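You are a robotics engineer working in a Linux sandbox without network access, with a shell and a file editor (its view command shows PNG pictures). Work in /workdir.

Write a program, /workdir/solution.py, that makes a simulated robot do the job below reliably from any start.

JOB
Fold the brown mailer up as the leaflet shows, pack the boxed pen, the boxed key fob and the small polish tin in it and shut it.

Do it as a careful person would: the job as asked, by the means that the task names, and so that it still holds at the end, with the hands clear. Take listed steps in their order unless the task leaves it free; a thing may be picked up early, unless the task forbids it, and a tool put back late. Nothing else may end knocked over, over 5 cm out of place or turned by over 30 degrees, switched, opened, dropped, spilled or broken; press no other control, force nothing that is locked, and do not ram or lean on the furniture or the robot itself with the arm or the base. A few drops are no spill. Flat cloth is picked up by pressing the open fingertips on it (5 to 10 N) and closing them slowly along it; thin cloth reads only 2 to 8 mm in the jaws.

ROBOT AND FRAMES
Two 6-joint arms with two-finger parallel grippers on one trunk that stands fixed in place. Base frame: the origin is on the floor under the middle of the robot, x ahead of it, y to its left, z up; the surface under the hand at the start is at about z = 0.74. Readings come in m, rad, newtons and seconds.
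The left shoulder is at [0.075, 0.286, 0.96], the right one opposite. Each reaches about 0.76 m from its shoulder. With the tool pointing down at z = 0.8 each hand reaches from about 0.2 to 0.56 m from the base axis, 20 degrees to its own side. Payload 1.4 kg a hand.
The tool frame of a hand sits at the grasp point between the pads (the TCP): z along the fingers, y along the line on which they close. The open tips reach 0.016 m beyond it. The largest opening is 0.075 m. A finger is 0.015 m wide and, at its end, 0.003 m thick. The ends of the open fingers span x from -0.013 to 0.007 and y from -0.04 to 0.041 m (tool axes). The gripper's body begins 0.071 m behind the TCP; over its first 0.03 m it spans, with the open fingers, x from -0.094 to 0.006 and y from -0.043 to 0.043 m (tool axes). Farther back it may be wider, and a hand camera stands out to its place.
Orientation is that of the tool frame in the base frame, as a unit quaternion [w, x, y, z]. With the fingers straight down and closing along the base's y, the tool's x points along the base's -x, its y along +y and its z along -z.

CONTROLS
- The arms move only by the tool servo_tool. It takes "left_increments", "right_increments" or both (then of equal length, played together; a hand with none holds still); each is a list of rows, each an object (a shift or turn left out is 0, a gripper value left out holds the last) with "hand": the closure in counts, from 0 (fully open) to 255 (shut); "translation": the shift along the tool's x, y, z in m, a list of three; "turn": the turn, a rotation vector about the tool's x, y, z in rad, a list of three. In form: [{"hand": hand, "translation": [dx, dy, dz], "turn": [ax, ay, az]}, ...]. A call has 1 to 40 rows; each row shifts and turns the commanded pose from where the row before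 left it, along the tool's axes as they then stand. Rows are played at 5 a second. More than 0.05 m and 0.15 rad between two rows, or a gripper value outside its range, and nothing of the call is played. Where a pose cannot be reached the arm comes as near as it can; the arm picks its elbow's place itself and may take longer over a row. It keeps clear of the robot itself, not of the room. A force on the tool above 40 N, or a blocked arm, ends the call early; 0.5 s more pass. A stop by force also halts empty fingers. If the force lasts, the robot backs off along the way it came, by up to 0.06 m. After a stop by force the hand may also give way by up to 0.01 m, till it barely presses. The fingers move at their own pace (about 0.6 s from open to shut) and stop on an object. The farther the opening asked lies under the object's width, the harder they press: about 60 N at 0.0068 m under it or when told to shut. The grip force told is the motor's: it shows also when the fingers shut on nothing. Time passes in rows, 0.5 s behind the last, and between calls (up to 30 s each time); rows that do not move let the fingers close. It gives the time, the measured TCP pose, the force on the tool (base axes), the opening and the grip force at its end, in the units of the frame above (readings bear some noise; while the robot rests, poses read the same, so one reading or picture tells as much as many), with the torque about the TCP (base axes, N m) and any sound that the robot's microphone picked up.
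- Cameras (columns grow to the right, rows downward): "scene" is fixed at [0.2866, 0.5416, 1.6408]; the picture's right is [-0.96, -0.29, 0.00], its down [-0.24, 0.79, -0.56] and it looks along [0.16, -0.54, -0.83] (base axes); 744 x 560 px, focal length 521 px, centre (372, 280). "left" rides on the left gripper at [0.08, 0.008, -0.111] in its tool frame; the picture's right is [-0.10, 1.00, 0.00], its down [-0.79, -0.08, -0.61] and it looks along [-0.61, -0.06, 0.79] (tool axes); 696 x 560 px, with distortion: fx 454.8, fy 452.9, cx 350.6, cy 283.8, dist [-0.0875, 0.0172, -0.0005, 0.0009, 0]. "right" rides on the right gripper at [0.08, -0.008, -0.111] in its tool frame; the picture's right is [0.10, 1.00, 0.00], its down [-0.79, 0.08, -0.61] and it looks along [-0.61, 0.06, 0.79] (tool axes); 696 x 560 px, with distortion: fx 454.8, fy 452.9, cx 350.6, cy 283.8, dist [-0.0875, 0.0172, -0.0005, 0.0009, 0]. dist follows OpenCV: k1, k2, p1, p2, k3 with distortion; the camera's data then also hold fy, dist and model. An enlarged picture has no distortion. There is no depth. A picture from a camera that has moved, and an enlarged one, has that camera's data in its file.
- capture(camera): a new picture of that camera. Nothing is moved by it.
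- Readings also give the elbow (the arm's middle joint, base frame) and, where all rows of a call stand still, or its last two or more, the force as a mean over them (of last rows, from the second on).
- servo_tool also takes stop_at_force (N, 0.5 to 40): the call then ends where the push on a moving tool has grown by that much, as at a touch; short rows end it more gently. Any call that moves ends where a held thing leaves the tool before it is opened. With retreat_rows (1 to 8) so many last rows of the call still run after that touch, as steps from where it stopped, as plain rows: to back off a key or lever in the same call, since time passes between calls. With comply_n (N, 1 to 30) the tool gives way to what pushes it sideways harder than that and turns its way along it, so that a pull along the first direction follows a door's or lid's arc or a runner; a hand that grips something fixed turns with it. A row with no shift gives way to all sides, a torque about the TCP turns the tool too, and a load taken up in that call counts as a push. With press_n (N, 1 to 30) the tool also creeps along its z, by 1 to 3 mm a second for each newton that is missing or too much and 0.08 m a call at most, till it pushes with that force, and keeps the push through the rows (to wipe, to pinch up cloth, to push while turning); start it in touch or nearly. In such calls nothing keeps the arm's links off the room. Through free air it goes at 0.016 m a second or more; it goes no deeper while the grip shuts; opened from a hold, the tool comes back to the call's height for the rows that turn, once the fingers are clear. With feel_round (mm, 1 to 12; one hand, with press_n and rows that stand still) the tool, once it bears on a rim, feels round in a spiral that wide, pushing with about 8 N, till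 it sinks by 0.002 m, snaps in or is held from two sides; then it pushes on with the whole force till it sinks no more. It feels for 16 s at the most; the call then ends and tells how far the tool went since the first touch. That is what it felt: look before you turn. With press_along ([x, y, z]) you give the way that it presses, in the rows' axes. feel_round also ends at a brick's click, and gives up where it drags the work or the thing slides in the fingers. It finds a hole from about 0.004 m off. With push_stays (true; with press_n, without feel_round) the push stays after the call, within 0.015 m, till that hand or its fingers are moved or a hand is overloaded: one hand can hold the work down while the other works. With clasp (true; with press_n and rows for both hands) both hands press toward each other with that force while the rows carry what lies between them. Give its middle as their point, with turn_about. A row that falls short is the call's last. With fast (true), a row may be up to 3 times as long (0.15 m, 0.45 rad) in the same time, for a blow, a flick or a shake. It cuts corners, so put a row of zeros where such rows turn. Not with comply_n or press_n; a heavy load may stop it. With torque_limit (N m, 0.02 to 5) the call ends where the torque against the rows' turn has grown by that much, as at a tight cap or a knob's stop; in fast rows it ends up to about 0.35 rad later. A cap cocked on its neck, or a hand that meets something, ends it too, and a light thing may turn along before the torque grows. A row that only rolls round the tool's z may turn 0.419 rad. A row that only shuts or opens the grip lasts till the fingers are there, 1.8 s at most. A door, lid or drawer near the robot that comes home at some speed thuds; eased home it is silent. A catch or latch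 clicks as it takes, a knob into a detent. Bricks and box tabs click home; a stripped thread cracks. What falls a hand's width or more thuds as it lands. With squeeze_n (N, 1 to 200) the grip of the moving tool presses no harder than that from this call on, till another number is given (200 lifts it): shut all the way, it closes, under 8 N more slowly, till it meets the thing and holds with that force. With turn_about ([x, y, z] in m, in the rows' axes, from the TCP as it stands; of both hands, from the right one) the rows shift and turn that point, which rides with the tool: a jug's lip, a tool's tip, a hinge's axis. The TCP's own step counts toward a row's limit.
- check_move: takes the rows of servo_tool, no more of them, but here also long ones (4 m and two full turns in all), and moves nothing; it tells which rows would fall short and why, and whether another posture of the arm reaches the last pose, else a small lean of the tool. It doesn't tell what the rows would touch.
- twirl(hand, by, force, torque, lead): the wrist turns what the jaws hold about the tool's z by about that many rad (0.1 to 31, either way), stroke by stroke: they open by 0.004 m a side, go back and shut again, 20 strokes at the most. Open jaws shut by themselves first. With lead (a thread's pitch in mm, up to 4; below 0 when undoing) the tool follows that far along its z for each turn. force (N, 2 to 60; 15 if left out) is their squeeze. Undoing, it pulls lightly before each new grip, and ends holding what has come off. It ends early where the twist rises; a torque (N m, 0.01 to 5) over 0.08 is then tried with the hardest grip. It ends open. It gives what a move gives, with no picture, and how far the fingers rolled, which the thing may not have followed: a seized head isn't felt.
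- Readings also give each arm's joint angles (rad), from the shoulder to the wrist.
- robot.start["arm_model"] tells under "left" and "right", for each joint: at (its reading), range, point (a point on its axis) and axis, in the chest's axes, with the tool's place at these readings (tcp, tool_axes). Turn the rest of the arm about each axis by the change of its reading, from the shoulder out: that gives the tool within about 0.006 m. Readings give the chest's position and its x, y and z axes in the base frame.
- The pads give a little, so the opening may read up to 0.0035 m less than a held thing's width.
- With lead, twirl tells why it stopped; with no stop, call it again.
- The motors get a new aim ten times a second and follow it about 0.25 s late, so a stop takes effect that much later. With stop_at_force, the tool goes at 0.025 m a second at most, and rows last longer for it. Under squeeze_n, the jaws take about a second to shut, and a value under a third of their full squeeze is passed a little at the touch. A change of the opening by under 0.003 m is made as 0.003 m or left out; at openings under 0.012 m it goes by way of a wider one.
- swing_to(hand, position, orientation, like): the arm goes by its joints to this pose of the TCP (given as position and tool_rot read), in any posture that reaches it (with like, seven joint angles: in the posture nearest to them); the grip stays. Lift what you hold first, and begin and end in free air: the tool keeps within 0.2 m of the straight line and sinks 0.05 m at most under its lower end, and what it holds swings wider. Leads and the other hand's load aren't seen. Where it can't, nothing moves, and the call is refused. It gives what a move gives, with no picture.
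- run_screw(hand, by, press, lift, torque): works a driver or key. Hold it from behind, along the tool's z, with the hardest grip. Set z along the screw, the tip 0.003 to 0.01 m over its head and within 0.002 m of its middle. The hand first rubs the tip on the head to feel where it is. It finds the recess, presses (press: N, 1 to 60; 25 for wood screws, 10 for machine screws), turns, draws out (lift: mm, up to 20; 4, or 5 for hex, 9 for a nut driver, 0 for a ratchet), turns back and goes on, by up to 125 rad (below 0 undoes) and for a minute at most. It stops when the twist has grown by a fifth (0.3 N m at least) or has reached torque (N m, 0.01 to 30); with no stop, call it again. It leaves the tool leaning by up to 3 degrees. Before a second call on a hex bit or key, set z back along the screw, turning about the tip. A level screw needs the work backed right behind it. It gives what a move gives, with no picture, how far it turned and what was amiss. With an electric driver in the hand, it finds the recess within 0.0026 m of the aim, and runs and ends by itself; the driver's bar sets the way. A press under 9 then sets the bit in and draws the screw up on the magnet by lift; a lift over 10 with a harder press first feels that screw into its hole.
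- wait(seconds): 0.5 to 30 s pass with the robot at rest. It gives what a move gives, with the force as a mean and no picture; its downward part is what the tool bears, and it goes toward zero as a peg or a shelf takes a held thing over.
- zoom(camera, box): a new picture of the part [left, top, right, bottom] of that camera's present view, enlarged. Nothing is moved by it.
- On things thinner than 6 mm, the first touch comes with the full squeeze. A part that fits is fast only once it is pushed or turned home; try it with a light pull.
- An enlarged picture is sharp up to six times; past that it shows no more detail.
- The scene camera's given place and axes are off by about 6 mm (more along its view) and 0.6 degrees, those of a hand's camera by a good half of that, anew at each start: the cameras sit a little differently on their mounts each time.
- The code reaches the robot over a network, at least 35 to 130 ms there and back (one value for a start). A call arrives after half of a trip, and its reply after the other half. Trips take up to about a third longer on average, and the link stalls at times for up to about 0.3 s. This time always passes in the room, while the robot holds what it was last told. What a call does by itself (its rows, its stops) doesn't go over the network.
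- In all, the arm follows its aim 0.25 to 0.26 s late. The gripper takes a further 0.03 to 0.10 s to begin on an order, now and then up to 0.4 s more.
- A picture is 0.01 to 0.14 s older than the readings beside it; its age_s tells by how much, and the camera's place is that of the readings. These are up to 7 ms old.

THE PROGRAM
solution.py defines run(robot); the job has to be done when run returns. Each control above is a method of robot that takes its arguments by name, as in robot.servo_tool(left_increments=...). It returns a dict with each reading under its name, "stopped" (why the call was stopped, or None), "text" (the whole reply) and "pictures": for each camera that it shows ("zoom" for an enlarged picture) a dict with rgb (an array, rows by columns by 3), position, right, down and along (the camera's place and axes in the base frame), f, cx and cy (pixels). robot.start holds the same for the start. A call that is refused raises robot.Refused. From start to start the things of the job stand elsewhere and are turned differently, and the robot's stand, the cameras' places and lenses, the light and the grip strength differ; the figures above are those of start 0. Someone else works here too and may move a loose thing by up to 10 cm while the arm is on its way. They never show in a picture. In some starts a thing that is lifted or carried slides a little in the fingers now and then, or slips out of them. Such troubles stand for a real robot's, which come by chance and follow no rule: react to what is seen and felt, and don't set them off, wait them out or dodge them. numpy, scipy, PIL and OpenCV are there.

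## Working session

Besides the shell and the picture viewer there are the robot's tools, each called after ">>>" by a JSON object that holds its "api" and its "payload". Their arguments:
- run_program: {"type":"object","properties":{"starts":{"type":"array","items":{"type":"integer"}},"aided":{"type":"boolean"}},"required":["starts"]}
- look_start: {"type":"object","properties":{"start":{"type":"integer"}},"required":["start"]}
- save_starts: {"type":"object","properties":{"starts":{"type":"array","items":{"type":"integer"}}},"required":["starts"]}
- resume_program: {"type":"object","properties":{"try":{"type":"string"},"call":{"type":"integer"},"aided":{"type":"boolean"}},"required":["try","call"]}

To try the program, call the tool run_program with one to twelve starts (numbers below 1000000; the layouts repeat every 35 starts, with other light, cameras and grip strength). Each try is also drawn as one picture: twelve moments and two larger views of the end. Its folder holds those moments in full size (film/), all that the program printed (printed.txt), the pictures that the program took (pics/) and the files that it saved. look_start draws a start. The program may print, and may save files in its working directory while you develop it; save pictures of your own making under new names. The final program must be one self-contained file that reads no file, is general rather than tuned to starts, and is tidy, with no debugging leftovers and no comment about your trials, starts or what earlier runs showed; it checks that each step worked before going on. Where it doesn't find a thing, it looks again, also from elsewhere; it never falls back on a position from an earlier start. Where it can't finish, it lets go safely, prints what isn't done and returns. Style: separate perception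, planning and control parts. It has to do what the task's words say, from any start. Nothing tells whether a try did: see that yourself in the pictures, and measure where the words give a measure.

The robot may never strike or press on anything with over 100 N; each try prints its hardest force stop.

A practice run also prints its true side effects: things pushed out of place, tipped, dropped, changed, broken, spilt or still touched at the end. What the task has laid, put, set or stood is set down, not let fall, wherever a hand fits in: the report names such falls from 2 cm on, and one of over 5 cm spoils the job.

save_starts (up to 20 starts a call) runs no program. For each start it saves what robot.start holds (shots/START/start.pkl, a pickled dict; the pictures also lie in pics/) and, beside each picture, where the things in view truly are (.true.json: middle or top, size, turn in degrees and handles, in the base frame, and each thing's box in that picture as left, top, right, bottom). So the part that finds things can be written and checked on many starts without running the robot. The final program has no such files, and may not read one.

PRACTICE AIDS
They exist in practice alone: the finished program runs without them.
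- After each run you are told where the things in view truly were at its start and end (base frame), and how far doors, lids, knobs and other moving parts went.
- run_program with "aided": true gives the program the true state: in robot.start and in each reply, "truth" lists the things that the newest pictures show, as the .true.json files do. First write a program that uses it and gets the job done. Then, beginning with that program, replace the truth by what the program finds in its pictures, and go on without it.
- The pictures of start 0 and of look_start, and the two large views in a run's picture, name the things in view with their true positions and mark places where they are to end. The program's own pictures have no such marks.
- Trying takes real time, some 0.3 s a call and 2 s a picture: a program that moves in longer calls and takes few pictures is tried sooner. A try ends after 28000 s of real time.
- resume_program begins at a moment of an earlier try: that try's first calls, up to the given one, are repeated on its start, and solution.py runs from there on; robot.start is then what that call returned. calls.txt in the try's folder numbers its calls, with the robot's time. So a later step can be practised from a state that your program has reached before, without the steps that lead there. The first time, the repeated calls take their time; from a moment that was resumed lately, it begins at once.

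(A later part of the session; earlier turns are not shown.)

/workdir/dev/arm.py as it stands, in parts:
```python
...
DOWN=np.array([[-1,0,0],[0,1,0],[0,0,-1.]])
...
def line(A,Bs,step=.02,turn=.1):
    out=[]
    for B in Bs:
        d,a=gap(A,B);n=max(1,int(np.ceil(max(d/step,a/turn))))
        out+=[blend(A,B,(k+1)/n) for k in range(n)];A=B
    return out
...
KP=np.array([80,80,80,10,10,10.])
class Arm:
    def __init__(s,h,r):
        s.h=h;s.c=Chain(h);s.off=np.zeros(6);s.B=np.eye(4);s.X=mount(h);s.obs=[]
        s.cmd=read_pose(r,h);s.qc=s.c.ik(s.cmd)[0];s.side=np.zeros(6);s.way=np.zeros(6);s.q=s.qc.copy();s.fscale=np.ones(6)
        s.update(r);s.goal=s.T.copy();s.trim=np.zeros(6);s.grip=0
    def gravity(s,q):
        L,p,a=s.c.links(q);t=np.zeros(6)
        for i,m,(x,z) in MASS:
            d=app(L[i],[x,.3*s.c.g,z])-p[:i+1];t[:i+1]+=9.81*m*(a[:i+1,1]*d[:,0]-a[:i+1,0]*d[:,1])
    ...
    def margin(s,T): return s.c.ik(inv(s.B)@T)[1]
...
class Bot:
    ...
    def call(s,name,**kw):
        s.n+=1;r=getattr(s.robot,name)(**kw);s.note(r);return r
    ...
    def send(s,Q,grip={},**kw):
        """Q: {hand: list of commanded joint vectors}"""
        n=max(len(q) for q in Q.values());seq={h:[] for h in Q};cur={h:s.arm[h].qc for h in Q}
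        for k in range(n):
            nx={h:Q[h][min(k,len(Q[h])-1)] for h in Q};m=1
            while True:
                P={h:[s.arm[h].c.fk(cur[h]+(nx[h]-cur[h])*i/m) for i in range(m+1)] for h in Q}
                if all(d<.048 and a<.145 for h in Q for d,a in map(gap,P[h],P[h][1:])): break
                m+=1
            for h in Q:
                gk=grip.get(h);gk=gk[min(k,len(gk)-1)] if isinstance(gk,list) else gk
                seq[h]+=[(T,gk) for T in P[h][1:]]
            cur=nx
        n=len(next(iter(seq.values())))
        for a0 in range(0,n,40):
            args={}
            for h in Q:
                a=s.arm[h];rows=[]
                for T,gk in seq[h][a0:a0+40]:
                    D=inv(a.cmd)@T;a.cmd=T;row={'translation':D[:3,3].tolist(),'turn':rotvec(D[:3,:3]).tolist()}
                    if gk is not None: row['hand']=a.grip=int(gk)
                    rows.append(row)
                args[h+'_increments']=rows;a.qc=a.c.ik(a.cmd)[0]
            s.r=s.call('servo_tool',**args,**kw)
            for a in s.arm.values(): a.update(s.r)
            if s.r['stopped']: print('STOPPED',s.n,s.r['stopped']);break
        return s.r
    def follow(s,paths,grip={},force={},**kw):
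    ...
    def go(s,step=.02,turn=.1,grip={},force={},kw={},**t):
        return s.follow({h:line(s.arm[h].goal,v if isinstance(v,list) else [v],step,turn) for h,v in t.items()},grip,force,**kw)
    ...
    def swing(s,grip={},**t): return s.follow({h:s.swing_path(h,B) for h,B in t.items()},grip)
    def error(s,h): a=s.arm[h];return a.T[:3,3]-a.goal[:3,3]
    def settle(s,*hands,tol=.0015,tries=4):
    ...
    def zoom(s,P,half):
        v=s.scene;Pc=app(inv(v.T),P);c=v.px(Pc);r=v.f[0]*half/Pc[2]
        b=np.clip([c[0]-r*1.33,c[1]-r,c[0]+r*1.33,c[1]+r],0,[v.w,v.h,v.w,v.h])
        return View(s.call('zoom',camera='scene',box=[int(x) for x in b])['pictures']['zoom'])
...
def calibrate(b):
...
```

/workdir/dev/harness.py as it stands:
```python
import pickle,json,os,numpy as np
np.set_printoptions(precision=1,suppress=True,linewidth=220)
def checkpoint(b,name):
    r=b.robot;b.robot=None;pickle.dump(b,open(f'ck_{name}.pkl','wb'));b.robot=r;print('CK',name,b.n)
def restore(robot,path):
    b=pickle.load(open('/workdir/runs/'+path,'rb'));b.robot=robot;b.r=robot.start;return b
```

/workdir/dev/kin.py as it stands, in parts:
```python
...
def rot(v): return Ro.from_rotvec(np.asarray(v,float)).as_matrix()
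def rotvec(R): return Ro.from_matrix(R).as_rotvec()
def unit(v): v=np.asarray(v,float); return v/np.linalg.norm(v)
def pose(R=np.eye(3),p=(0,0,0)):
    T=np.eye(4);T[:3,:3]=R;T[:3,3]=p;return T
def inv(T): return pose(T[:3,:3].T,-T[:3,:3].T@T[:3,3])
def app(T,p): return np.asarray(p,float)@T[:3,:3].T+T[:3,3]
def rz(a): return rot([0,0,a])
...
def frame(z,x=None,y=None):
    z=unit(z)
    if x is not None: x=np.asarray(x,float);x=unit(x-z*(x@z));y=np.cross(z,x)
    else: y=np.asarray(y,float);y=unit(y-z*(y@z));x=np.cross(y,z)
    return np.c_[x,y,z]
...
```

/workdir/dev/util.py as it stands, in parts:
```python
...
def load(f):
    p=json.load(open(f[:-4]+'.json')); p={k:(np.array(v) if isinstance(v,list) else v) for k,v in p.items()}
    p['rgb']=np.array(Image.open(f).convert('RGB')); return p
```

>>> {"api": "run_program", "payload": {"starts": [17], "aided": true}}

```text
start 17: the program ran to its end; ended at 147 s after 94 calls; force stops 0; side effects: none; picture: runs/009_start17/film.png
truly, at the start (base frame, m): brown mailer middle [0.341, 0.09, 0.741], turned -69.0 degrees; boxed pen middle [0.413, -0.265, 0.766], turned -139.0 degrees; brown mailer inside top [0.345, 0.092, 0.743], turned -69.0 degrees; boxed key fob middle [0.37, -0.329, 0.766], turned -139.0 degrees; small polish tin middle [0.29, -0.226, 0.766], turned -139.0 degrees; brown mailer front wall middle [0.251, 0.055, 0.741], turned to 0.0 degrees (shut 90.0, open 0.0); order board middle [0.365, -0.267, 0.749], turned -139.0 degrees; brown mailer right front ear middle [0.299, -0.064, 0.741], turned to -0.0 degrees (shut 90.0, open 0.0); brown mailer right outer wall middle [0.392, -0.039, 0.741], turned to 0.0 degrees (shut 90.0, open 0.0); brown mailer left front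 ear middle [0.206, 0.174, 0.741], turned to -0.0 degrees (shut 90.0, open 0.0); brown mailer right inner wall middle [0.42, -0.111, 0.741], turned to 0.0 degrees (shut 90.0, open 0.0); brown mailer right wall top middle [0.406, -0.076, 0.741], turned to 0.0 degrees (shut 90.0, open 0.0); brown mailer back wall middle [0.432, 0.125, 0.741], turned to -0.0 degrees (shut 90.0, open 0.0); brown mailer left outer wall middle [0.291, 0.219, 0.741], turned to 0.0 degrees (shut 90.0, open 0.0); brown mailer right back ear middle [0.477, 0.006, 0.741], turned to 0.0 degrees (shut 90.0, open 0.0); brown mailer left wall top middle [0.276, 0.256, 0.741], turned to 0.0 degrees (shut 90.0, open 0.0)
truly, at the end (base frame, m): brown mailer middle [0.341, 0.09, 0.741], turned -69.0 degrees; boxed pen middle [0.413, -0.265, 0.766], turned -139.0 degrees; brown mailer inside top [0.345, 0.092, 0.743], turned -69.0 degrees; boxed key fob middle [0.37, -0.329, 0.766], turned -139.0 degrees; small polish tin middle [0.29, -0.226, 0.766], turned -139.0 degrees; order board middle [0.365, -0.267, 0.749], turned -139.0 degrees; brown mailer right inner wall middle [0.42, -0.111, 0.741], turned to 0.0 degrees (shut 90.0, open 0.0); brown mailer right wall top middle [0.406, -0.076, 0.741], turned to 0.0 degrees (shut 90.0, open 0.0); brown mailer left inner wall middle [0.262, 0.291, 0.741], turned to 0.0 degrees (shut 90.0, open 0.0); brown mailer right front ear middle [0.299, -0.064, 0.741], turned to -0.0 degrees (shut 90.0, open 0.0); brown mailer right outer wall middle [0.392, -0.039, 0.741], turned to 0.0 degrees (shut 90.0, open 0.0); brown mailer left wall top middle [0.276, 0.256, 0.741], turned to 0.0 degrees (shut 90.0, open 0.0)
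truly, parts that move: brown mailer front wall turns from 90 (shut) to 0 (open) degrees: 0 at the start, 0 to 0 on the way, 0 at the end; brown mailer right front ear turns from 90 (shut) to 0 (open) degrees: -0 at the start, -0 to -0 on the way, -0 at the end; brown mailer right outer wall turns from 90 (shut) to 0 (open) degrees: 0 at the start, 0 to 0 on the way, 0 at the end; brown mailer left front ear turns from 90 (shut) to 0 (open) degrees: -0 at the start, -0 to -0 on the way, -0 at the end; brown mailer right inner wall turns from 90 (shut) to 0 (open) degrees: 0 at the start, 0 to 0 on the way, 0 at the end; brown mailer right wall top turns from 90 (shut) to 0 (open) degrees: 0 at the start, 0 to 0 on the way, 0 at the end; brown mailer back wall turns from 90 (shut) to 0 (open) degrees: -0 at the start, -0 to -0 on the way, -0 at the end; brown mailer left outer wall turns from 90 (shut) to 0 (open) degrees: 0 at the start, 0 to 0 on the way, 0 at the end
scene 405 0.841995841995842
no view
no view
no view
left [(168, 1.0), (169, 0.99), (127, 0.89), (153, 0.91)] [2.1 2.4 3.2 1.6] [ 1.5 -0.5  0.2  2.9  2.6  0.1]
no view
no view
no view
right [(160, 0.94), (155, 0.89), (155, 0.76), (146, 0.92)] [1.4 1.1 1.9 1.4] [-1.  -0.1  0.2 -1.6 -0.8  0.1]
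CK cal 20
left [-2.2  2.5 -0.3] [-2.2  2.  -1.5] 3 [ 0.1 -1.3  1. ] vis [-0.1 -0.4 -1.3] 158 next [1.7 0.1 3.7]
left [ 0.1 -1.   1.3] [-1.3  1.3  1.6] 2 [ 1.2  0.3 -0.1] vis [-0.1 -0.8 -1. ] 125 next [1.2 0.1 1.5]
left [-0.8 -1.1  1.1] [-1.3 -0.1  0.3] 0 [-1.3 -0.1  0.3] vis [-1.2 -0.7 -1.9] 66 next [ 0.6  0.9 -1.2]
left [-2.   1.1 -0.3] [-1.5 -0.  16.5] 3 [-1.1 -0.3 16.5] vis [-0.5 -1.5 -0.6] 36 next [ 10.5 -11.3  60.8]
left [14.  -9.4 71.4] [12.3 -6.1 71.8] 3 [-8.1 24.4 24.5] vis [-0.9  0.4 -1.1] 157 next [13.2 -9.2 63.4]
right [-4.6  1.3  2.4] [-2.8  1.8  2. ] 3 [-0.5  1.   0.3] vis [-0.6 -0.7  0.1] 170 next [1.  5.4 3.1]
right [ 0.9 -1.5 -0.4] [-0.4 -1.1  1.3] 3 [-1.6 -2.5 -1.6] vis [ 0.1  0.4 -0.5] 117 next [1.1 3.1 1.9]
right [-2.3 -0.8 -4.2] [-0.8 -1.2  0.3] 0 [-0.8 -1.2  0.3] vis [-0.6  0.2 -1. ] 159 next [2.1 2.3 3.4]
right [0.7 0.9 0.3] [-1.8 -0.4 -0.1] 1 [-0.8  0.2 -0. ] vis [-0.3 -0.6 -1.4] 148 next [2.4 0.1 2.2]
right [-1.3 -2.4 -6.4] [-0.2 -1.2 -0.4] 0 [-0.2 -1.2 -0.4] vis [ 0.3 -0.2 -1.5] 203 next [3.5 0.2 2.7]
```

```bash
cd /workdir; sed -n 18,22p runs/009_start17/calls.txt; cat > solution.py <<'EOF'
import sys; sys.path.insert(0,'/workdir/dev')
from arm import *; from harness import *
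def run(robot):
    b=restore(robot,'009_start17/ck_cal.pkl');M=b.M
    a=b.arm['left']
    def chk(h,T):
        D=inv(b.arm[h].cmd)@T
        return robot.check_move(**{h+'_increments':[{'translation':D[:3,3].tolist(),'turn':rotvec(D[:3,:3]).tolist()}]})['text']
    b.swing(left=pose(DOWN,[.33,.15,.80]))
    for yaw in (0,1.0,-1.0,-2.0,-2.6):
        for z in (.76,.82):
            for x in np.arange(.26,.08,-.02):
                t=chk('left',pose(rz(yaw)@DOWN,[x,.02,z]))
                if 'short' in t: print(yaw,z,round(x,2),t);break
    b.swing(right=pose(rz(.7)@rot([0,-.5,0])@DOWN,[.36,-.05,.80]))
    for y in np.arange(.15,-.1,-.01):
        t=chk('left',pose(DOWN,[.36,y,.8]))
        if 'short' in t: print(y,t);break
    b.go(left=pose(DOWN,[.36,y-.02,.8]));print(b.r['text'],b.r.keys())
    b.zoom([.36,0,.85],.15)
    b.go(left=pose(DOWN,[.36,.15,.8]));print(b.error('left')*1e3)
EOF
```

```text
18 35.6 s servo_tool
19 35.6 s capture
20 40.4 s servo_tool
21 47.8 s servo_tool
22 49.4 s servo_tool
```

>>> {"api": "resume_program", "payload": {"try": "009_start17", "call": 20, "aided": true}}

```text
start 17: the program ran to its end; ended at 54 s after 56 calls; force stops 0; side effects: none; picture: runs/010_start17/film.png
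truly, at the start (base frame, m): brown mailer middle [0.341, 0.09, 0.741], turned -69.0 degrees; boxed pen middle [0.413, -0.265, 0.766], turned -139.0 degrees; brown mailer inside top [0.345, 0.092, 0.743], turned -69.0 degrees; boxed key fob middle [0.37, -0.329, 0.766], turned -139.0 degrees; small polish tin middle [0.29, -0.226, 0.766], turned -139.0 degrees; brown mailer front wall middle [0.251, 0.055, 0.741], turned to 0.0 degrees (shut 90.0, open 0.0); order board middle [0.365, -0.267, 0.749], turned -139.0 degrees; brown mailer right front ear middle [0.299, -0.064, 0.741], turned to -0.0 degrees (shut 90.0, open 0.0); brown mailer right outer wall middle [0.392, -0.039, 0.741], turned to 0.0 degrees (shut 90.0, open 0.0); brown mailer left front ear middle [0.206, 0.174, 0.741], turned to -0.0 degrees (shut 90.0, open 0.0); brown mailer right inner wall middle [0.42, -0.111, 0.741], turned to 0.0 degrees (shut 90.0, open 0.0); brown mailer right wall top middle [0.406, -0.076, 0.741], turned to 0.0 degrees (shut 90.0, open 0.0); brown mailer back wall middle [0.432, 0.125, 0.741], turned to -0.0 degrees (shut 90.0, open 0.0); brown mailer left outer wall middle [0.291, 0.219, 0.741], turned to 0.0 degrees (shut 90.0, open 0.0); brown mailer right back ear middle [0.477, 0.006, 0.741], turned to 0.0 degrees (shut 90.0, open 0.0); brown mailer left wall top middle [0.276, 0.256, 0.741], turned to 0.0 degrees (shut 90.0, open 0.0)
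truly, at the end (base frame, m): brown mailer middle [0.341, 0.09, 0.741], turned -69.0 degrees; boxed pen middle [0.413, -0.265, 0.766], turned -139.0 degrees; brown mailer inside top [0.345, 0.092, 0.743], turned -69.0 degrees; brown mailer right outer wall middle [0.392, -0.039, 0.741], turned to 0.0 degrees (shut 90.0, open 0.0); brown mailer right wall top middle [0.406, -0.076, 0.741], turned to 0.0 degrees (shut 90.0, open 0.0); brown mailer right inner wall middle [0.42, -0.111, 0.741], turned to 0.0 degrees (shut 90.0, open 0.0); brown mailer left back ear middle [0.384, 0.244, 0.741], turned to 0.0 degrees (shut 90.0, open 0.0); brown mailer right front ear middle [0.299, -0.064, 0.741], turned to -0.0 degrees (shut 90.0, open 0.0); brown mailer left outer wall middle [0.291, 0.219, 0.741], turned to 0.0 degrees (shut 90.0, open 0.0); brown mailer back wall middle [0.432, 0.125, 0.741], turned to -0.0 degrees (shut 90.0, open 0.0); brown mailer left wall top middle [0.276, 0.256, 0.741], turned to 0.0 degrees (shut 90.0, open 0.0); brown mailer right back ear middle [0.477, 0.006, 0.741], turned to 0.0 degrees (shut 90.0, open 0.0); brown mailer left lid wing middle [0.477, 0.271, 0.741], turned to 0.0 degrees (shut 90.0, open 0.0); brown mailer left inner wall middle [0.262, 0.291, 0.741], turned to 0.0 degrees (shut 90.0, open 0.0); brown mailer left front ear middle [0.206, 0.174, 0.741], turned to -0.0 degrees (shut 90.0, open 0.0); brown mailer lid middle [0.52, 0.16, 0.741], turned to -0.0 degrees (shut 90.0, open 0.0)
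truly, parts that move: brown mailer front wall turns from 90 (shut) to 0 (open) degrees: 0 at the start, 0 to 0 on the way, 0 at the end; brown mailer right front ear turns from 90 (shut) to 0 (open) degrees: -0 at the start, -0 to -0 on the way, -0 at the end; brown mailer right outer wall turns from 90 (shut) to 0 (open) degrees: 0 at the start, 0 to 0 on the way, 0 at the end; brown mailer left front ear turns from 90 (shut) to 0 (open) degrees: -0 at the start, -0 to -0 on the way, -0 at the end; brown mailer right inner wall turns from 90 (shut) to 0 (open) degrees: 0 at the start, 0 to 0 on the way, 0 at the end; brown mailer right wall top turns from 90 (shut) to 0 (open) degrees: 0 at the start, 0 to 0 on the way, 0 at the end; brown mailer back wall turns from 90 (shut) to 0 (open) degrees: -0 at the start, -0 to -0 on the way, -0 at the end; brown mailer left outer wall turns from 90 (shut) to 0 (open) degrees: 0 at the start, 0 to 0 on the way, 0 at the end
m here; it does with the tool turned by [0.209, 0.471, 0.0] rad about the base axes)
-2.0 0.82 0.22 left hand would fall short: row 1 (row 1: the arm would meet the robot's body; short by 0.016 m and 0.192 rad; no clear posture reaches the last pose from here; it does with the tool turned by [0.105, 0.244, 0.0] rad about the base axes)
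-2.6 0.76 0.26 left hand would fall short: row 1 (row 1: the arm would meet the robot's body; short by 0.019 m and 0.367 rad; no clear posture reaches the last pose from here; it does with the tool turned by [0.07, 0.262, 0.0] rad about the base axes)
-2.6 0.82 0.22 left hand would fall short: row 1 (row 1: the arm would meet the robot's body; short by 0.032 m and 0.524 rad; no clear posture reaches the last pose from here; it does with the tool turned by [0.07, 0.262, 0.0] rad about the base axes)
0.01999999999999988 left hand would fall short: row 1 (row 1: the arm would meet the other arm; short by 0.011 m and 0.0 rad; no clear posture reaches the last pose from here; it does with the tool turned by [-0.262, 0.0, 0.0] rad about the base axes)
clock: 51.5
left_position: [0.3487, 0.0482, 0.8002]
left_tool_rot: [-0.025, -0.015, 1.0, 0.004]
left_force: [-5.3, 9.7, -0.8]
left_ft_torque: [-0.39, 0.03, -0.03]
left_width: 0.0744
left_grip_force: 0.2
left_joint angles: [0.635, 0.759, 0.0, 1.517, 0.909, 1.546, 0.665]
left_elbow: [0.222, 0.1802, 1.1509]
left hand out of reach, approached as far as the arm can: row 7 (row 7: the arm would meet the other arm; short by 0.018 m and 0.0 rad)
right_position: [0.371, -0.0719, 0.7917]
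right_tool_rot: [0.212, -0.331, 0.917, 0.067]
right_force: [0.7, -5.7, 2.9]
right_ft_torque: [0.55, 0.01, 0.08]
right_width: 0.0746
right_grip_force: 0.0
right_joint angles: [0.635, 0.45, 0.0, 2.101, 0.141, 1.564, -0.056]
right_elbow: [0.169, -0.2201, 1.1979]
left joints allow a turn about the tool's z of: [0.0, -1.047]
chest position: [0.0001, 0.0001, 0.9601]
chest axes: [[1.0, 0.0, 0.0], [0.0, 1.0, 0.0], [0.0, 0.0, 1.0]] dict_keys(['stopped', 'text', 'clock', 'left_position', 'left_tool_rot', 'left_force', 'left_ft_torque', 'left_width', 'left_grip_force', 'left_joint angles', 'left_elbow', 'left hand out of reach, approached as far as the arm can', 'right_position', 'right_tool_rot', 'right_force', 'right_ft_torque', 'right_width', 'right_grip_force', 'right_joint angles', 'right_elbow', "left joints allow a turn about the tool's z of", 'chest position', 'chest axes', 'truth', 'pictures'])
[-7.8 41.7 -0.1]
```

```bash
cd /workdir; head -9 runs/010_start17/printed.txt | cut -c1-150; ls runs/010_start17/pics; tail -3 runs/010_start17/calls.txt; sed -n 19,23p runs/010_start17/calls.txt
```

```text
0 0.76 0.16 left hand would fall short: row 1 (row 1: the arm would meet the robot's body; short by 0.011 m and 0.0 rad; no clear posture reaches the 
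0 0.82 0.16 left hand would fall short: row 1 (row 1: the arm would meet the robot's body; short by 0.011 m and 0.0 rad; no clear posture reaches the 
1.0 0.76 0.2 left hand would fall short: row 1 (row 1: the arm would meet the robot's body; short by 0.02 m and 0.105 rad; no clear posture reaches th
1.0 0.82 0.2 left hand would fall short: row 1 (row 1: the arm would meet the robot's body; short by 0.016 m and 0.087 rad; no clear posture reaches t
-1.0 0.76 0.2 left hand would fall short: row 1 (row 1: the arm would meet the robot's body; short by 0.021 m and 0.122 rad; no clear posture reaches 
-1.0 0.82 0.2 left hand would fall short: row 1 (row 1: the arm would meet the robot's body; short by 0.015 m and 0.087 rad; no clear posture reaches 
-2.0 0.76 0.24 left hand would fall short: row 1 (row 1: the arm would meet the robot's body; short by 0.012 m and 0.175 rad; no clear posture reaches
-2.0 0.82 0.22 left hand would fall short: row 1 (row 1: the arm would meet the robot's body; short by 0.016 m and 0.192 rad; no clear posture reaches
-2.6 0.76 0.26 left hand would fall short: row 1 (row 1: the arm would meet the robot's body; short by 0.019 m and 0.367 rad; no clear posture reaches
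083_zoom.json
083_zoom.png
74 51.5 s servo_tool
75 51.6 s zoom
76 54.0 s servo_tool
19 35.6 s capture
20 40.4 s servo_tool
21 44.2 s servo_tool
22 44.2 s check_move
23 44.3 s check_move
```

```bash
cd /workdir; cat > solution.py <<'EOF'
import sys,pickle; sys.path.insert(0,'/workdir/dev')
from arm import *; from harness import *
def run(robot):
    b=restore(robot,'009_start17/ck_cal.pkl');M=b.M;log=[]
    a=b.arm['left'];cam=(b.scene_fix@b.scene.T)[:3,3];P=np.array([.54,.12,.87]);d=unit(P-cam)
    z=unit(np.cross(d,[0,0,1]));z=z*np.sign(z[0])
    for R,g in ((frame(z,y=-d),255),(frame(z,y=d),255),(frame(z,x=d),255),(frame(z,x=d),0)):
        T=pose(R,P)
        if a.margin(T)<0: print('skip');continue
        b.swing(left=T,grip={'left':g});b.settle('left');v=b.zoom(app(T,[-.02,0,-.04]),.075);log.append((v.rgb,b.scene_fix@v.T,v.f,v.c,a.T))
    pickle.dump(log,open('log.pkl','wb'))
    b.swing(left=pose(rz(.35)@DOWN,[.3,.15,.86]),grip={'left':255})
    def tip(R,p): return M@pose(R,p)@pose(p=[0,0,-0.016])
    def rep(tag,pic=True):
        if pic: b.zoom(app(M,[-.10,0.04,.02]),0.08)
        print(tag,b.n,[app(inv(M)@b.arm[h].T,[0,0,.016])*1e3 for h in H],a.force,b.truth['front']['now'] if 0 else b.truth['front wall']['now'],b.truth['brown mailer']['centre'],b.truth['brown mailer']['tilt'])
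    Rr=frame([-.2,.6,-.8],x=[0,-1,0])
    Rl=frame([0,0,-1],x=[-1,0,0])
    b.swing(left=tip(Rl,[-.15,.04,.05]),right=tip(Rr,[0.03,-.06,.08]),grip={'left':255,'right':255})
    b.go(left=tip(Rl,[-.15,.04,.01]),right=tip(Rr,[0.03,-.06,.01]),step=.01); b.settle(*H); rep('above')
    b.go(left=tip(Rl,[-.15,.04,-.001]),right=tip(Rr,[0.03,-.06,.0]),step=.003,force={'right':[0,0,-5]}); rep('down')
    b.go(left=tip(Rl,[-.128,.04,-.001]),step=.004); rep('in')
    for an in (10,20,30,45,60):
        an=np.radians(an); r=0.066
        b.go(left=tip(Rl,[-.0614-r*np.cos(an),.04,-.001+r*np.sin(an)]),step=.004); rep('lift')
    b.go(left=tip(Rl,[-.15,.04,.05]),step=.005); rep('away')
    for u in (-.10,-.085,-.07,-.05,-.03):
        b.go(left=[tip(Rl,[-.15,.04,.004]),tip(Rl,[-.125,.04,.004]),tip(Rl,[u,.04,.03])],step=.01); rep('push')
        b.go(left=tip(Rl,[-.15,.04,.035]),step=.01); rep('away')
    b.call('wait',seconds=20); rep('wait')
EOF
```

```text
(no output)
```

>>> {"api": "resume_program", "payload": {"try": "009_start17", "call": 20, "aided": true}}

```text
start 17: the program crashed; ended at 73 s after 25 calls; force stops 0; side effects: none; picture: runs/011_start17/film.png
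truly, at the start (base frame, m): brown mailer middle [0.341, 0.09, 0.741], turned -69.0 degrees; boxed pen middle [0.413, -0.265, 0.766], turned -139.0 degrees; brown mailer inside top [0.345, 0.092, 0.743], turned -69.0 degrees; boxed key fob middle [0.37, -0.329, 0.766], turned -139.0 degrees; small polish tin middle [0.29, -0.226, 0.766], turned -139.0 degrees; brown mailer front wall middle [0.251, 0.055, 0.741], turned to 0.0 degrees (shut 90.0, open 0.0); order board middle [0.365, -0.267, 0.749], turned -139.0 degrees; brown mailer right front ear middle [0.299, -0.064, 0.741], turned to -0.0 degrees (shut 90.0, open 0.0); brown mailer right outer wall middle [0.392, -0.039, 0.741], turned to 0.0 degrees (shut 90.0, open 0.0); brown mailer left front ear middle [0.206, 0.174, 0.741], turned to -0.0 degrees (shut 90.0, open 0.0); brown mailer right inner wall middle [0.42, -0.111, 0.741], turned to 0.0 degrees (shut 90.0, open 0.0); brown mailer right wall top middle [0.406, -0.076, 0.741], turned to 0.0 degrees (shut 90.0, open 0.0); brown mailer back wall middle [0.432, 0.125, 0.741], turned to -0.0 degrees (shut 90.0, open 0.0); brown mailer left outer wall middle [0.291, 0.219, 0.741], turned to 0.0 degrees (shut 90.0, open 0.0); brown mailer right back ear middle [0.477, 0.006, 0.741], turned to 0.0 degrees (shut 90.0, open 0.0); brown mailer left wall top middle [0.276, 0.256, 0.741], turned to 0.0 degrees (shut 90.0, open 0.0)
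truly, at the end (base frame, m): brown mailer middle [0.341, 0.09, 0.741], turned -69.0 degrees; boxed pen middle [0.413, -0.265, 0.766], turned -139.0 degrees; brown mailer inside top [0.345, 0.092, 0.743], turned -69.0 degrees; boxed key fob middle [0.37, -0.329, 0.766], turned -139.0 degrees; brown mailer front wall middle [0.251, 0.055, 0.741], turned to 0.0 degrees (shut 90.0, open 0.0); brown mailer left front ear middle [0.206, 0.174, 0.741], turned to -0.0 degrees (shut 90.0, open 0.0); brown mailer right front ear middle [0.299, -0.064, 0.741], turned to -0.0 degrees (shut 90.0, open 0.0); brown mailer left outer wall middle [0.291, 0.219, 0.741], turned to 0.0 degrees (shut 90.0, open 0.0); brown mailer left wall top middle [0.276, 0.256, 0.741], turned to 0.0 degrees (shut 90.0, open 0.0); brown mailer left inner wall middle [0.262, 0.291, 0.741], turned to 0.0 degrees (shut 90.0, open 0.0); brown mailer right outer wall middle [0.392, -0.039, 0.741], turned to 0.0 degrees (shut 90.0, open 0.0); brown mailer back wall middle [0.432, 0.125, 0.741], turned to -0.0 degrees (shut 90.0, open 0.0); brown mailer left back ear middle [0.384, 0.244, 0.741], turned to 0.0 degrees (shut 90.0, open 0.0); brown mailer right back ear middle [0.477, 0.006, 0.741], turned to 0.0 degrees (shut 90.0, open 0.0); brown mailer right wall top middle [0.406, -0.076, 0.741], turned to 0.0 degrees (shut 90.0, open 0.0); brown mailer right lid wing middle [0.564, 0.05, 0.741], turned to 0.0 degrees (shut 90.0, open 0.0)
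truly, parts that move: brown mailer front wall turns from 90 (shut) to 0 (open) degrees: 0 at the start, 0 to 0 on the way, 0 at the end; brown mailer right front ear turns from 90 (shut) to 0 (open) degrees: -0 at the start, -0 to -0 on the way, -0 at the end; brown mailer right outer wall turns from 90 (shut) to 0 (open) degrees: 0 at the start, 0 to 0 on the way, 0 at the end; brown mailer left front ear turns from 90 (shut) to 0 (open) degrees: -0 at the start, -0 to -0 on the way, -0 at the end; brown mailer right inner wall turns from 90 (shut) to 0 (open) degrees: 0 at the start, 0 to 0 on the way, 0 at the end; brown mailer right wall top turns from 90 (shut) to 0 (open) degrees: 0 at the start, 0 to 0 on the way, 0 at the end; brown mailer back wall turns from 90 (shut) to 0 (open) degrees: -0 at the start, -0 to -0 on the way, -0 at the end; brown mailer left outer wall turns from 90 (shut) to 0 (open) degrees: 0 at the start, 0 to 0 on the way, 0 at the end
skip
above 44 [array([-147.3,   38.3,   48.5]), array([ 93.2, -62.5, 257.5])] [ 2.3 -0.9  0.4] 0.0 [0.341, 0.09, 0.741] 0
Traceback (most recent call last):
  File "solution.py", line 21, in run
    b.go(left=tip(Rl,[-.15,.04,-.001]),right=tip(Rr,[0.03,-.06,.0]),step=.003,force={'right':[0,0,-5]}); rep('down')
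    ~~~~^^^^^^^^^^^^^^^^^^^^^^^^^^^^^^^^^^^^^^^^^^^^^^^^^^^^^^^^^^^^^^^^^^^^^^^^^^^^^^^^^^^^^^^^^^^^^^^
  File "/workdir/dev/arm.py", line 105, in go
    return s.follow({h:line(s.arm[h].goal,v if isinstance(v,list) else [v],step,turn) for h,v in t.items()},grip,force,**kw)
           ~~~~~~~~^^^^^^^^^^^^^^^^^^^^^^^^^^^^^^^^^^^^^^^^^^^^^^^^^^^^^^^^^^^^^^^^^^^^^^^^^^^^^^^^^^^^^^^^^^^^^^^^^^^^^^^^^
  File "/workdir/dev/arm.py", line 103, in follow
    return s.send({h:s.arm[h].rows(p,force.get(h)) for h,p in paths.items()},grip,**kw)
           ~~~~~~^^^^^^^^^^^^^^^^^^^^^^^^^^^^^^^^^^^^^^^^^^^^^^^^^^^^^^^^^^^^^^^^^^^^^^
  File "/workdir/dev/arm.py", line 95, in send
    s.r=s.call('servo_tool',**args,**kw)
        ~~~~~~^^^^^^^^^^^^^^^^^^^^^^^^^^
  File "/workdir/dev/arm.py", line 69, in call
    s.n+=1;r=getattr(s.robot,name)(**kw);s.note(r);return r
             ~~~~~~~~~~~~~~~~~~~~~^^^^^^
Refused: row 1 steps farther than a row can; nothing moved
```

```bash
cd /workdir; cat runs/011_start17/printed.txt | head -5; tail -12 runs/011_start17/calls.txt | tr '\n' ';'; cd dev; cat > prof.py <<'EOF'
import pickle
from vis import *
from PIL import Image
log=pickle.load(open('../runs/011_start17/log.pkl','rb'));out=[]
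for k,(rgb,C,f,c,T) in enumerate(log):
    d=T[:3,:3].T@(T[:3,3]-C[:3,3]);ax=0 if abs(d[0])<abs(d[1]) else 1
    s=.00025;A,Z=np.meshgrid(np.arange(-.11,.04,s) if ax==0 else np.arange(-.075,.075,s),np.arange(-.12,.03,s))
    P=np.zeros(A.shape+(3,));P[...,ax]=A;P[...,2]=Z
    Pc=app(inv(C)@T,P);p=(Pc[...,:2]/Pc[...,2:]*f+c).astype(np.float32)
    im=np.clip(cv2.remap(rgb,p[...,0],p[...,1],cv2.INTER_CUBIC)**.6*11,0,255).astype(np.uint8)
    for v in np.arange(-.12,.08,.02):
        col=(255,0,0) if abs(v)<1e-6 else (0,160,255)
        x=int(round((v-A[0,0])/s));y=int(round((v+.12)/s));cv2.line(im,(x,0),(x,600),col,1);cv2.line(im,(0,y),(600,y),col,1)
    out.append(im[:600,:600])
Image.fromarray(np.hstack(out)).save('../pics/m.png')
EOF
python3 prof.py
```

```text
skip
above 44 [array([-147.3,   38.3,   48.5]), array([ 93.2, -62.5, 257.5])] [ 2.3 -0.9  0.4] 0.0 [0.341, 0.09, 0.741] 0
Traceback (most recent call last):
33 57.4 s servo_tool;34 58.2 s servo_tool;35 59.0 s servo_tool;36 59.0 s zoom;37 64.0 s servo_tool;38 65.8 s servo_tool;39 66.7 s servo_tool;40 67.5 s servo_tool;41 68.2 s servo_tool;42 69.0 s servo_tool;43 72.6 s servo_tool;44 72.6 s zoom;
```

View /workdir/pics/m.png

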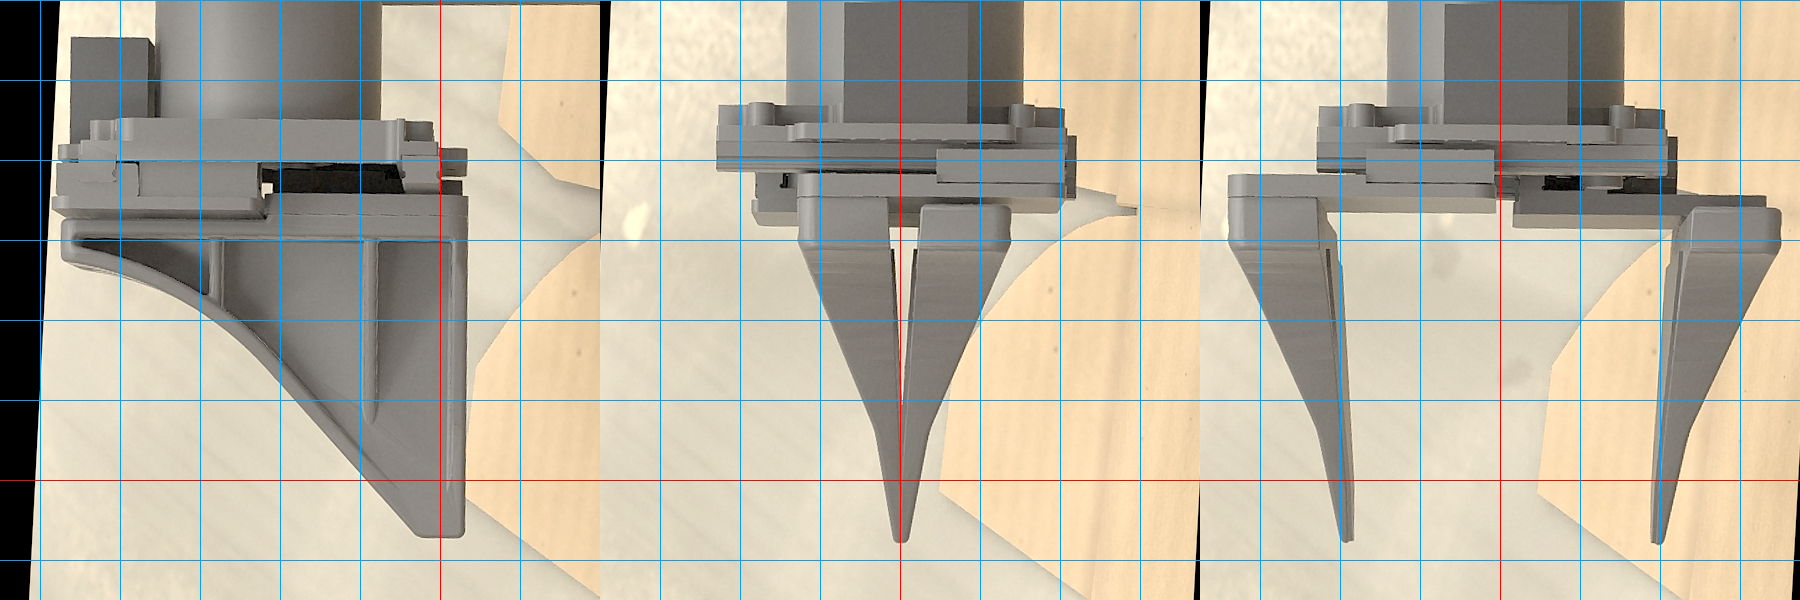

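```bash
cd /workdir; python3 - <<'EOF'
s=open('dev/arm.py').read()
s=s.replace("""            if s.r['stopped']: print('STOPPED',s.n,s.r['stopped']);break
""","""            short=[v for k,v in s.r.items() if 'out of reach' in k]
            if s.r['stopped'] or short: print('STOPPED',s.n,s.r['stopped'],short);raise Halt(s.r['stopped'] or short[0])
""").replace("class Arm:","class Halt(Exception): pass\nclass Arm:")
open('dev/arm.py','w').write(s)
s=open('solution.py').read()
i=s.index("    for R,g in");j=s.index("    b.swing(left=pose(rz(.35)")
s=s[:i]+s[j:]
open('solution.py','w').write(s)
EOF
```

```text
(no output)
```

>>> {"api": "resume_program", "payload": {"try": "009_start17", "call": 20, "aided": true}}

```text
start 17: the program crashed; ended at 46 s after 2 calls; force stops 0; side effects: none; picture: runs/012_start17/film.png
truly, at the start (base frame, m): brown mailer middle [0.341, 0.09, 0.741], turned -69.0 degrees; boxed pen middle [0.413, -0.265, 0.766], turned -139.0 degrees; brown mailer inside top [0.345, 0.092, 0.743], turned -69.0 degrees; boxed key fob middle [0.37, -0.329, 0.766], turned -139.0 degrees; small polish tin middle [0.29, -0.226, 0.766], turned -139.0 degrees; brown mailer front wall middle [0.251, 0.055, 0.741], turned to 0.0 degrees (shut 90.0, open 0.0); order board middle [0.365, -0.267, 0.749], turned -139.0 degrees; brown mailer right front ear middle [0.299, -0.064, 0.741], turned to -0.0 degrees (shut 90.0, open 0.0); brown mailer right outer wall middle [0.392, -0.039, 0.741], turned to 0.0 degrees (shut 90.0, open 0.0); brown mailer left front ear middle [0.206, 0.174, 0.741], turned to -0.0 degrees (shut 90.0, open 0.0); brown mailer right inner wall middle [0.42, -0.111, 0.741], turned to 0.0 degrees (shut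 90.0, open 0.0); brown mailer right wall top middle [0.406, -0.076, 0.741], turned to 0.0 degrees (shut 90.0, open 0.0); brown mailer back wall middle [0.432, 0.125, 0.741], turned to -0.0 degrees (shut 90.0, open 0.0); brown mailer left outer wall middle [0.291, 0.219, 0.741], turned to 0.0 degrees (shut 90.0, open 0.0); brown mailer right back ear middle [0.477, 0.006, 0.741], turned to 0.0 degrees (shut 90.0, open 0.0); brown mailer left wall top middle [0.276, 0.256, 0.741], turned to 0.0 degrees (shut 90.0, open 0.0)
truly, at the end (base frame, m): brown mailer middle [0.341, 0.09, 0.741], turned -69.0 degrees; boxed pen middle [0.413, -0.265, 0.766], turned -139.0 degrees; brown mailer inside top [0.345, 0.092, 0.743], turned -69.0 degrees; boxed key fob middle [0.37, -0.329, 0.766], turned -139.0 degrees; brown mailer front wall middle [0.251, 0.055, 0.741], turned to 0.0 degrees (shut 90.0, open 0.0); brown mailer left front ear middle [0.206, 0.174, 0.741], turned to -0.0 degrees (shut 90.0, open 0.0); brown mailer left outer wall middle [0.291, 0.219, 0.741], turned to 0.0 degrees (shut 90.0, open 0.0); brown mailer right front ear middle [0.299, -0.064, 0.741], turned to -0.0 degrees (shut 90.0, open 0.0); brown mailer left wall top middle [0.276, 0.256, 0.741], turned to 0.0 degrees (shut 90.0, open 0.0); order board middle [0.365, -0.267, 0.749], turned -139.0 degrees; brown mailer left inner wall middle [0.262, 0.291, 0.741], turned to 0.0 degrees (shut 90.0, open 0.0); brown mailer right outer wall middle [0.392, -0.039, 0.741], turned to 0.0 degrees (shut 90.0, open 0.0); brown mailer back wall middle [0.432, 0.125, 0.741], turned to -0.0 degrees (shut 90.0, open 0.0); brown mailer left back ear middle [0.384, 0.244, 0.741], turned to 0.0 degrees (shut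 90.0, open 0.0); brown mailer right wall top middle [0.406, -0.076, 0.741], turned to 0.0 degrees (shut 90.0, open 0.0); brown mailer right back ear middle [0.477, 0.006, 0.741], turned to 0.0 degrees (shut 90.0, open 0.0)
truly, parts that move: brown mailer front wall turns from 90 (shut) to 0 (open) degrees: 0 at the start, 0 to 0 on the way, 0 at the end; brown mailer right front ear turns from 90 (shut) to 0 (open) degrees: -0 at the start, -0 to -0 on the way, -0 at the end; brown mailer right outer wall turns from 90 (shut) to 0 (open) degrees: 0 at the start, 0 to 0 on the way, 0 at the end; brown mailer left front ear turns from 90 (shut) to 0 (open) degrees: -0 at the start, -0 to -0 on the way, -0 at the end; brown mailer right inner wall turns from 90 (shut) to 0 (open) degrees: 0 at the start, 0 to 0 on the way, 0 at the end; brown mailer right wall top turns from 90 (shut) to 0 (open) degrees: 0 at the start, 0 to 0 on the way, 0 at the end; brown mailer back wall turns from 90 (shut) to 0 (open) degrees: -0 at the start, -0 to -0 on the way, -0 at the end; brown mailer left outer wall turns from 90 (shut) to 0 (open) degrees: 0 at the start, 0 to 0 on the way, 0 at the end
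STOPPED 22 None ["row 6 (row 6: the arm would meet the robot's body; short by 0.004 m and 0.0 rad)"]
Traceback (most recent call last):
  File "solution.py", line 14, in run
    b.swing(left=tip(Rl,[-.15,.04,.05]),right=tip(Rr,[0.03,-.06,.08]),grip={'left':255,'right':255})
    ~~~~~~~^^^^^^^^^^^^^^^^^^^^^^^^^^^^^^^^^^^^^^^^^^^^^^^^^^^^^^^^^^^^^^^^^^^^^^^^^^^^^^^^^^^^^^^^^
  File "/workdir/dev/arm.py", line 115, in swing
    def swing(s,grip={},**t): return s.follow({h:s.swing_path(h,B) for h,B in t.items()},grip)
                                     ~~~~~~~~^^^^^^^^^^^^^^^^^^^^^^^^^^^^^^^^^^^^^^^^^^^^^^^^^
  File "/workdir/dev/arm.py", line 105, in follow
    return s.send({h:s.arm[h].rows(p,force.get(h)) for h,p in paths.items()},grip,**kw)
           ~~~~~~^^^^^^^^^^^^^^^^^^^^^^^^^^^^^^^^^^^^^^^^^^^^^^^^^^^^^^^^^^^^^^^^^^^^^^
  File "/workdir/dev/arm.py", line 99, in send
    if s.r['stopped'] or short: print('STOPPED',s.n,s.r['stopped'],short);raise Halt(s.r['stopped'] or short[0])
                                                                          ^^^^^^^^^^^^^^^^^^^^^^^^^^^^^^^^^^^^^^
arm.Halt: row 6 (row 6: the arm would meet the robot's body; short by 0.004 m and 0.0 rad)
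```

```bash
cd /workdir; cat >> dev/harness.py <<'EOF'
import sys,traceback,functools
def quiet(f):
    @functools.wraps(f)
    def g(robot):
        out=sys.stdout;sys.stdout=open('log.txt','w',buffering=1)
        try: f(robot)
        except Exception as e:
            print(''.join(traceback.format_exception(e)[-4:])[-900:]);out.write('EXC '+repr(e)[:200]+'\n')
        finally: sys.stdout=out
    return g
EOF
cat > last.sh <<'EOF'
#!/bin/bash
d=$(ls -d /workdir/runs/* | tail -1); echo $d; cat $d/log.txt
EOF
chmod +x last.sh
python3 - <<'EOF'
s=open('solution.py').read()
s=s.replace("def run(robot):\n    b=restore(robot,'009_start17/ck_cal.pkl');","@quiet\ndef run(robot):\n    b=Bot(robot);calibrate(b);checkpoint(b,'cal');")
s=s.replace("[.3,.15,.86]","[.33,.15,.86]")
open('solution.py','w').write(s)
EOF
```

```text
(no output)
```

>>> {"api": "run_program", "payload": {"starts": [5], "aided": true}}

```text
start 5: the program ran to its end; ended at 60 s after 29 calls; force stops 0; side effects: mb box is still touched; picture: runs/013_start5/film.png
truly, at the start (base frame, m): brown mailer middle [0.372, 0.098, 0.741], turned -78.0 degrees; boxed pen middle [0.541, -0.26, 0.766], turned -114.0 degrees; brown mailer inside top [0.376, 0.099, 0.743], turned -78.0 degrees; boxed key fob middle [0.529, -0.336, 0.766], turned -114.0 degrees; small polish tin middle [0.413, -0.277, 0.766], turned -114.0 degrees; brown mailer front wall middle [0.278, 0.078, 0.741], turned to 0.0 degrees (shut 90.0, open 0.0); brown mailer right front ear middle [0.306, -0.047, 0.741], turned to -0.0 degrees (shut 90.0, open 0.0); brown mailer left front ear middle [0.251, 0.202, 0.741], turned to -0.0 degrees (shut 90.0, open 0.0); brown mailer right outer wall middle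 [0.402, -0.037, 0.741], turned to 0.0 degrees (shut 90.0, open 0.0); brown mailer right wall top middle [0.41, -0.075, 0.741], turned to 0.0 degrees (shut 90.0, open 0.0); brown mailer left outer wall middle [0.342, 0.234, 0.741], turned to 0.0 degrees (shut 90.0, open 0.0); brown mailer back wall middle [0.467, 0.119, 0.741], turned to -0.0 degrees (shut 90.0, open 0.0); brown mailer right inner wall middle [0.418, -0.113, 0.741], turned to 0.0 degrees (shut 90.0, open 0.0); brown mailer left wall top middle [0.334, 0.272, 0.741], turned to 0.0 degrees (shut 90.0, open 0.0); brown mailer right back ear middle [0.493, -0.006, 0.741], turned to 0.0 degrees (shut 90.0, open 0.0); brown mailer left back ear middle [0.438, 0.243, 0.741], turned to 0.0 degrees (shut 90.0, open 0.0)
truly, at the end (base frame, m): brown mailer middle [0.372, 0.098, 0.741], turned -78.0 degrees; boxed pen middle [0.541, -0.26, 0.766], turned -114.0 degrees; brown mailer inside top [0.376, 0.099, 0.743], turned -78.0 degrees; boxed key fob middle [0.529, -0.336, 0.766], turned -114.0 degrees; brown mailer front wall middle [0.278, 0.078, 0.742], turned to 0.0 degrees (shut 90.0, open 0.0); brown mailer right outer wall middle [0.402, -0.037, 0.742], turned to 0.0 degrees (shut 90.0, open 0.0); brown mailer right back ear middle [0.493, -0.006, 0.742], turned to 0.0 degrees (shut 90.0, open 0.0); brown mailer back wall middle [0.467, 0.119, 0.742], turned to 0.0 degrees (shut 90.0, open 0.0); brown mailer left front ear middle [0.251, 0.202, 0.742], turned to -0.0 degrees (shut 90.0, open 0.0); brown mailer right wall top middle [0.41, -0.075, 0.742], turned to -0.0 degrees (shut 90.0, open 0.0); brown mailer right front ear middle [0.306, -0.047, 0.742], turned to 0.0 degrees (shut 90.0, open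 0.0); brown mailer right inner wall middle [0.418, -0.113, 0.742], turned to -0.0 degrees (shut 90.0, open 0.0); brown mailer right lid wing middle [0.586, 0.024, 0.742], turned to 0.0 degrees (shut 90.0, open 0.0); brown mailer lid middle [0.56, 0.14, 0.742], turned to -0.0 degrees (shut 90.0, open 0.0); brown mailer left outer wall middle [0.342, 0.234, 0.741], turned to -0.0 degrees (shut 90.0, open 0.0); brown mailer left wall top middle [0.334, 0.272, 0.741], turned to -0.0 degrees (shut 90.0, open 0.0)
truly, parts that move: brown mailer front wall turns from 90 (shut) to 0 (open) degrees: 0 at the start, 0 to 0 on the way, 0 at the end; brown mailer right front ear turns from 90 (shut) to 0 (open) degrees: -0 at the start, -0 to -0 on the way, 0 at the end; brown mailer left front ear turns from 90 (shut) to 0 (open) degrees: -0 at the start, -0 to -0 on the way, -0 at the end; brown mailer right outer wall turns from 90 (shut) to 0 (open) degrees: 0 at the start, 0 to 0 on the way, 0 at the end; brown mailer right wall top turns from 90 (shut) to 0 (open) degrees: 0 at the start, 0 to 0 on the way, -0 at the end; brown mailer left outer wall turns from 90 (shut) to 0 (open) degrees: 0 at the start, 0 to 0 on the way, -0 at the end; brown mailer back wall turns from 90 (shut) to 0 (open) degrees: -0 at the start, -0 to -0 on the way, 0 at the end; brown mailer right inner wall turns from 90 (shut) to 0 (open) degrees: 0 at the start, 0 to 0 on the way, -0 at the end
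EXC Halt("row 3 (row 3: the arm would meet the robot's body; short by 0.006 m and 0.017 rad)")
```

```bash
cd /workdir; ./last.sh | sed 's/array//g'
```

```text
/workdir/runs/013_start5
scene 480 1.0
no view
no view
no view
left [(191, 0.96), (143, 0.97), (137, 0.78), (117, 0.93)] [2.5 2.6 2.5 3. ] [-0.6  0.2 -0.9 -1.1 -2.6  3.7]
no view
no view
no view
right [(172, 0.97), (121, 0.79), (171, 0.83), (139, 0.97)] [1.8 1.9 2.9 1.9] [ 0.2  0.3 -0.2  2.2 -0.4 -0.3]
CK cal 20
above 28 [([-149.5,   39.8,    9.9]), ([ 28.3, -60.6,   7.4])] [-3.   0.6  1.5] 0.0 [0.372, 0.098, 0.741] 0
STOPPED 29 None ["row 3 (row 3: the arm would meet the robot's body; short by 0.006 m and 0.017 rad)"]
  File "/workdir/dev/arm.py", line 107, in go
    return s.follow({h:line(s.arm[h].goal,v if isinstance(v,list) else [v],step,turn) for h,v in t.items()},grip,force,**kw)
           ~~~~~~~~^^^^^^^^^^^^^^^^^^^^^^^^^^^^^^^^^^^^^^^^^^^^^^^^^^^^^^^^^^^^^^^^^^^^^^^^^^^^^^^^^^^^^^^^^^^^^^^^^^^^^^^^^
  File "/workdir/dev/arm.py", line 105, in follow
    return s.send({h:s.arm[h].rows(p,force.get(h)) for h,p in paths.items()},grip,**kw)
           ~~~~~~^^^^^^^^^^^^^^^^^^^^^^^^^^^^^^^^^^^^^^^^^^^^^^^^^^^^^^^^^^^^^^^^^^^^^^
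  File "/workdir/dev/arm.py", line 99, in send
    if s.r['stopped'] or short: print('STOPPED',s.n,s.r['stopped'],short);raise Halt(s.r['stopped'] or short[0])
                                                                          ^^^^^^^^^^^^^^^^^^^^^^^^^^^^^^^^^^^^^^
arm.Halt: row 3 (row 3: the arm would meet the robot's body; short by 0.006 m and 0.017 rad)
```

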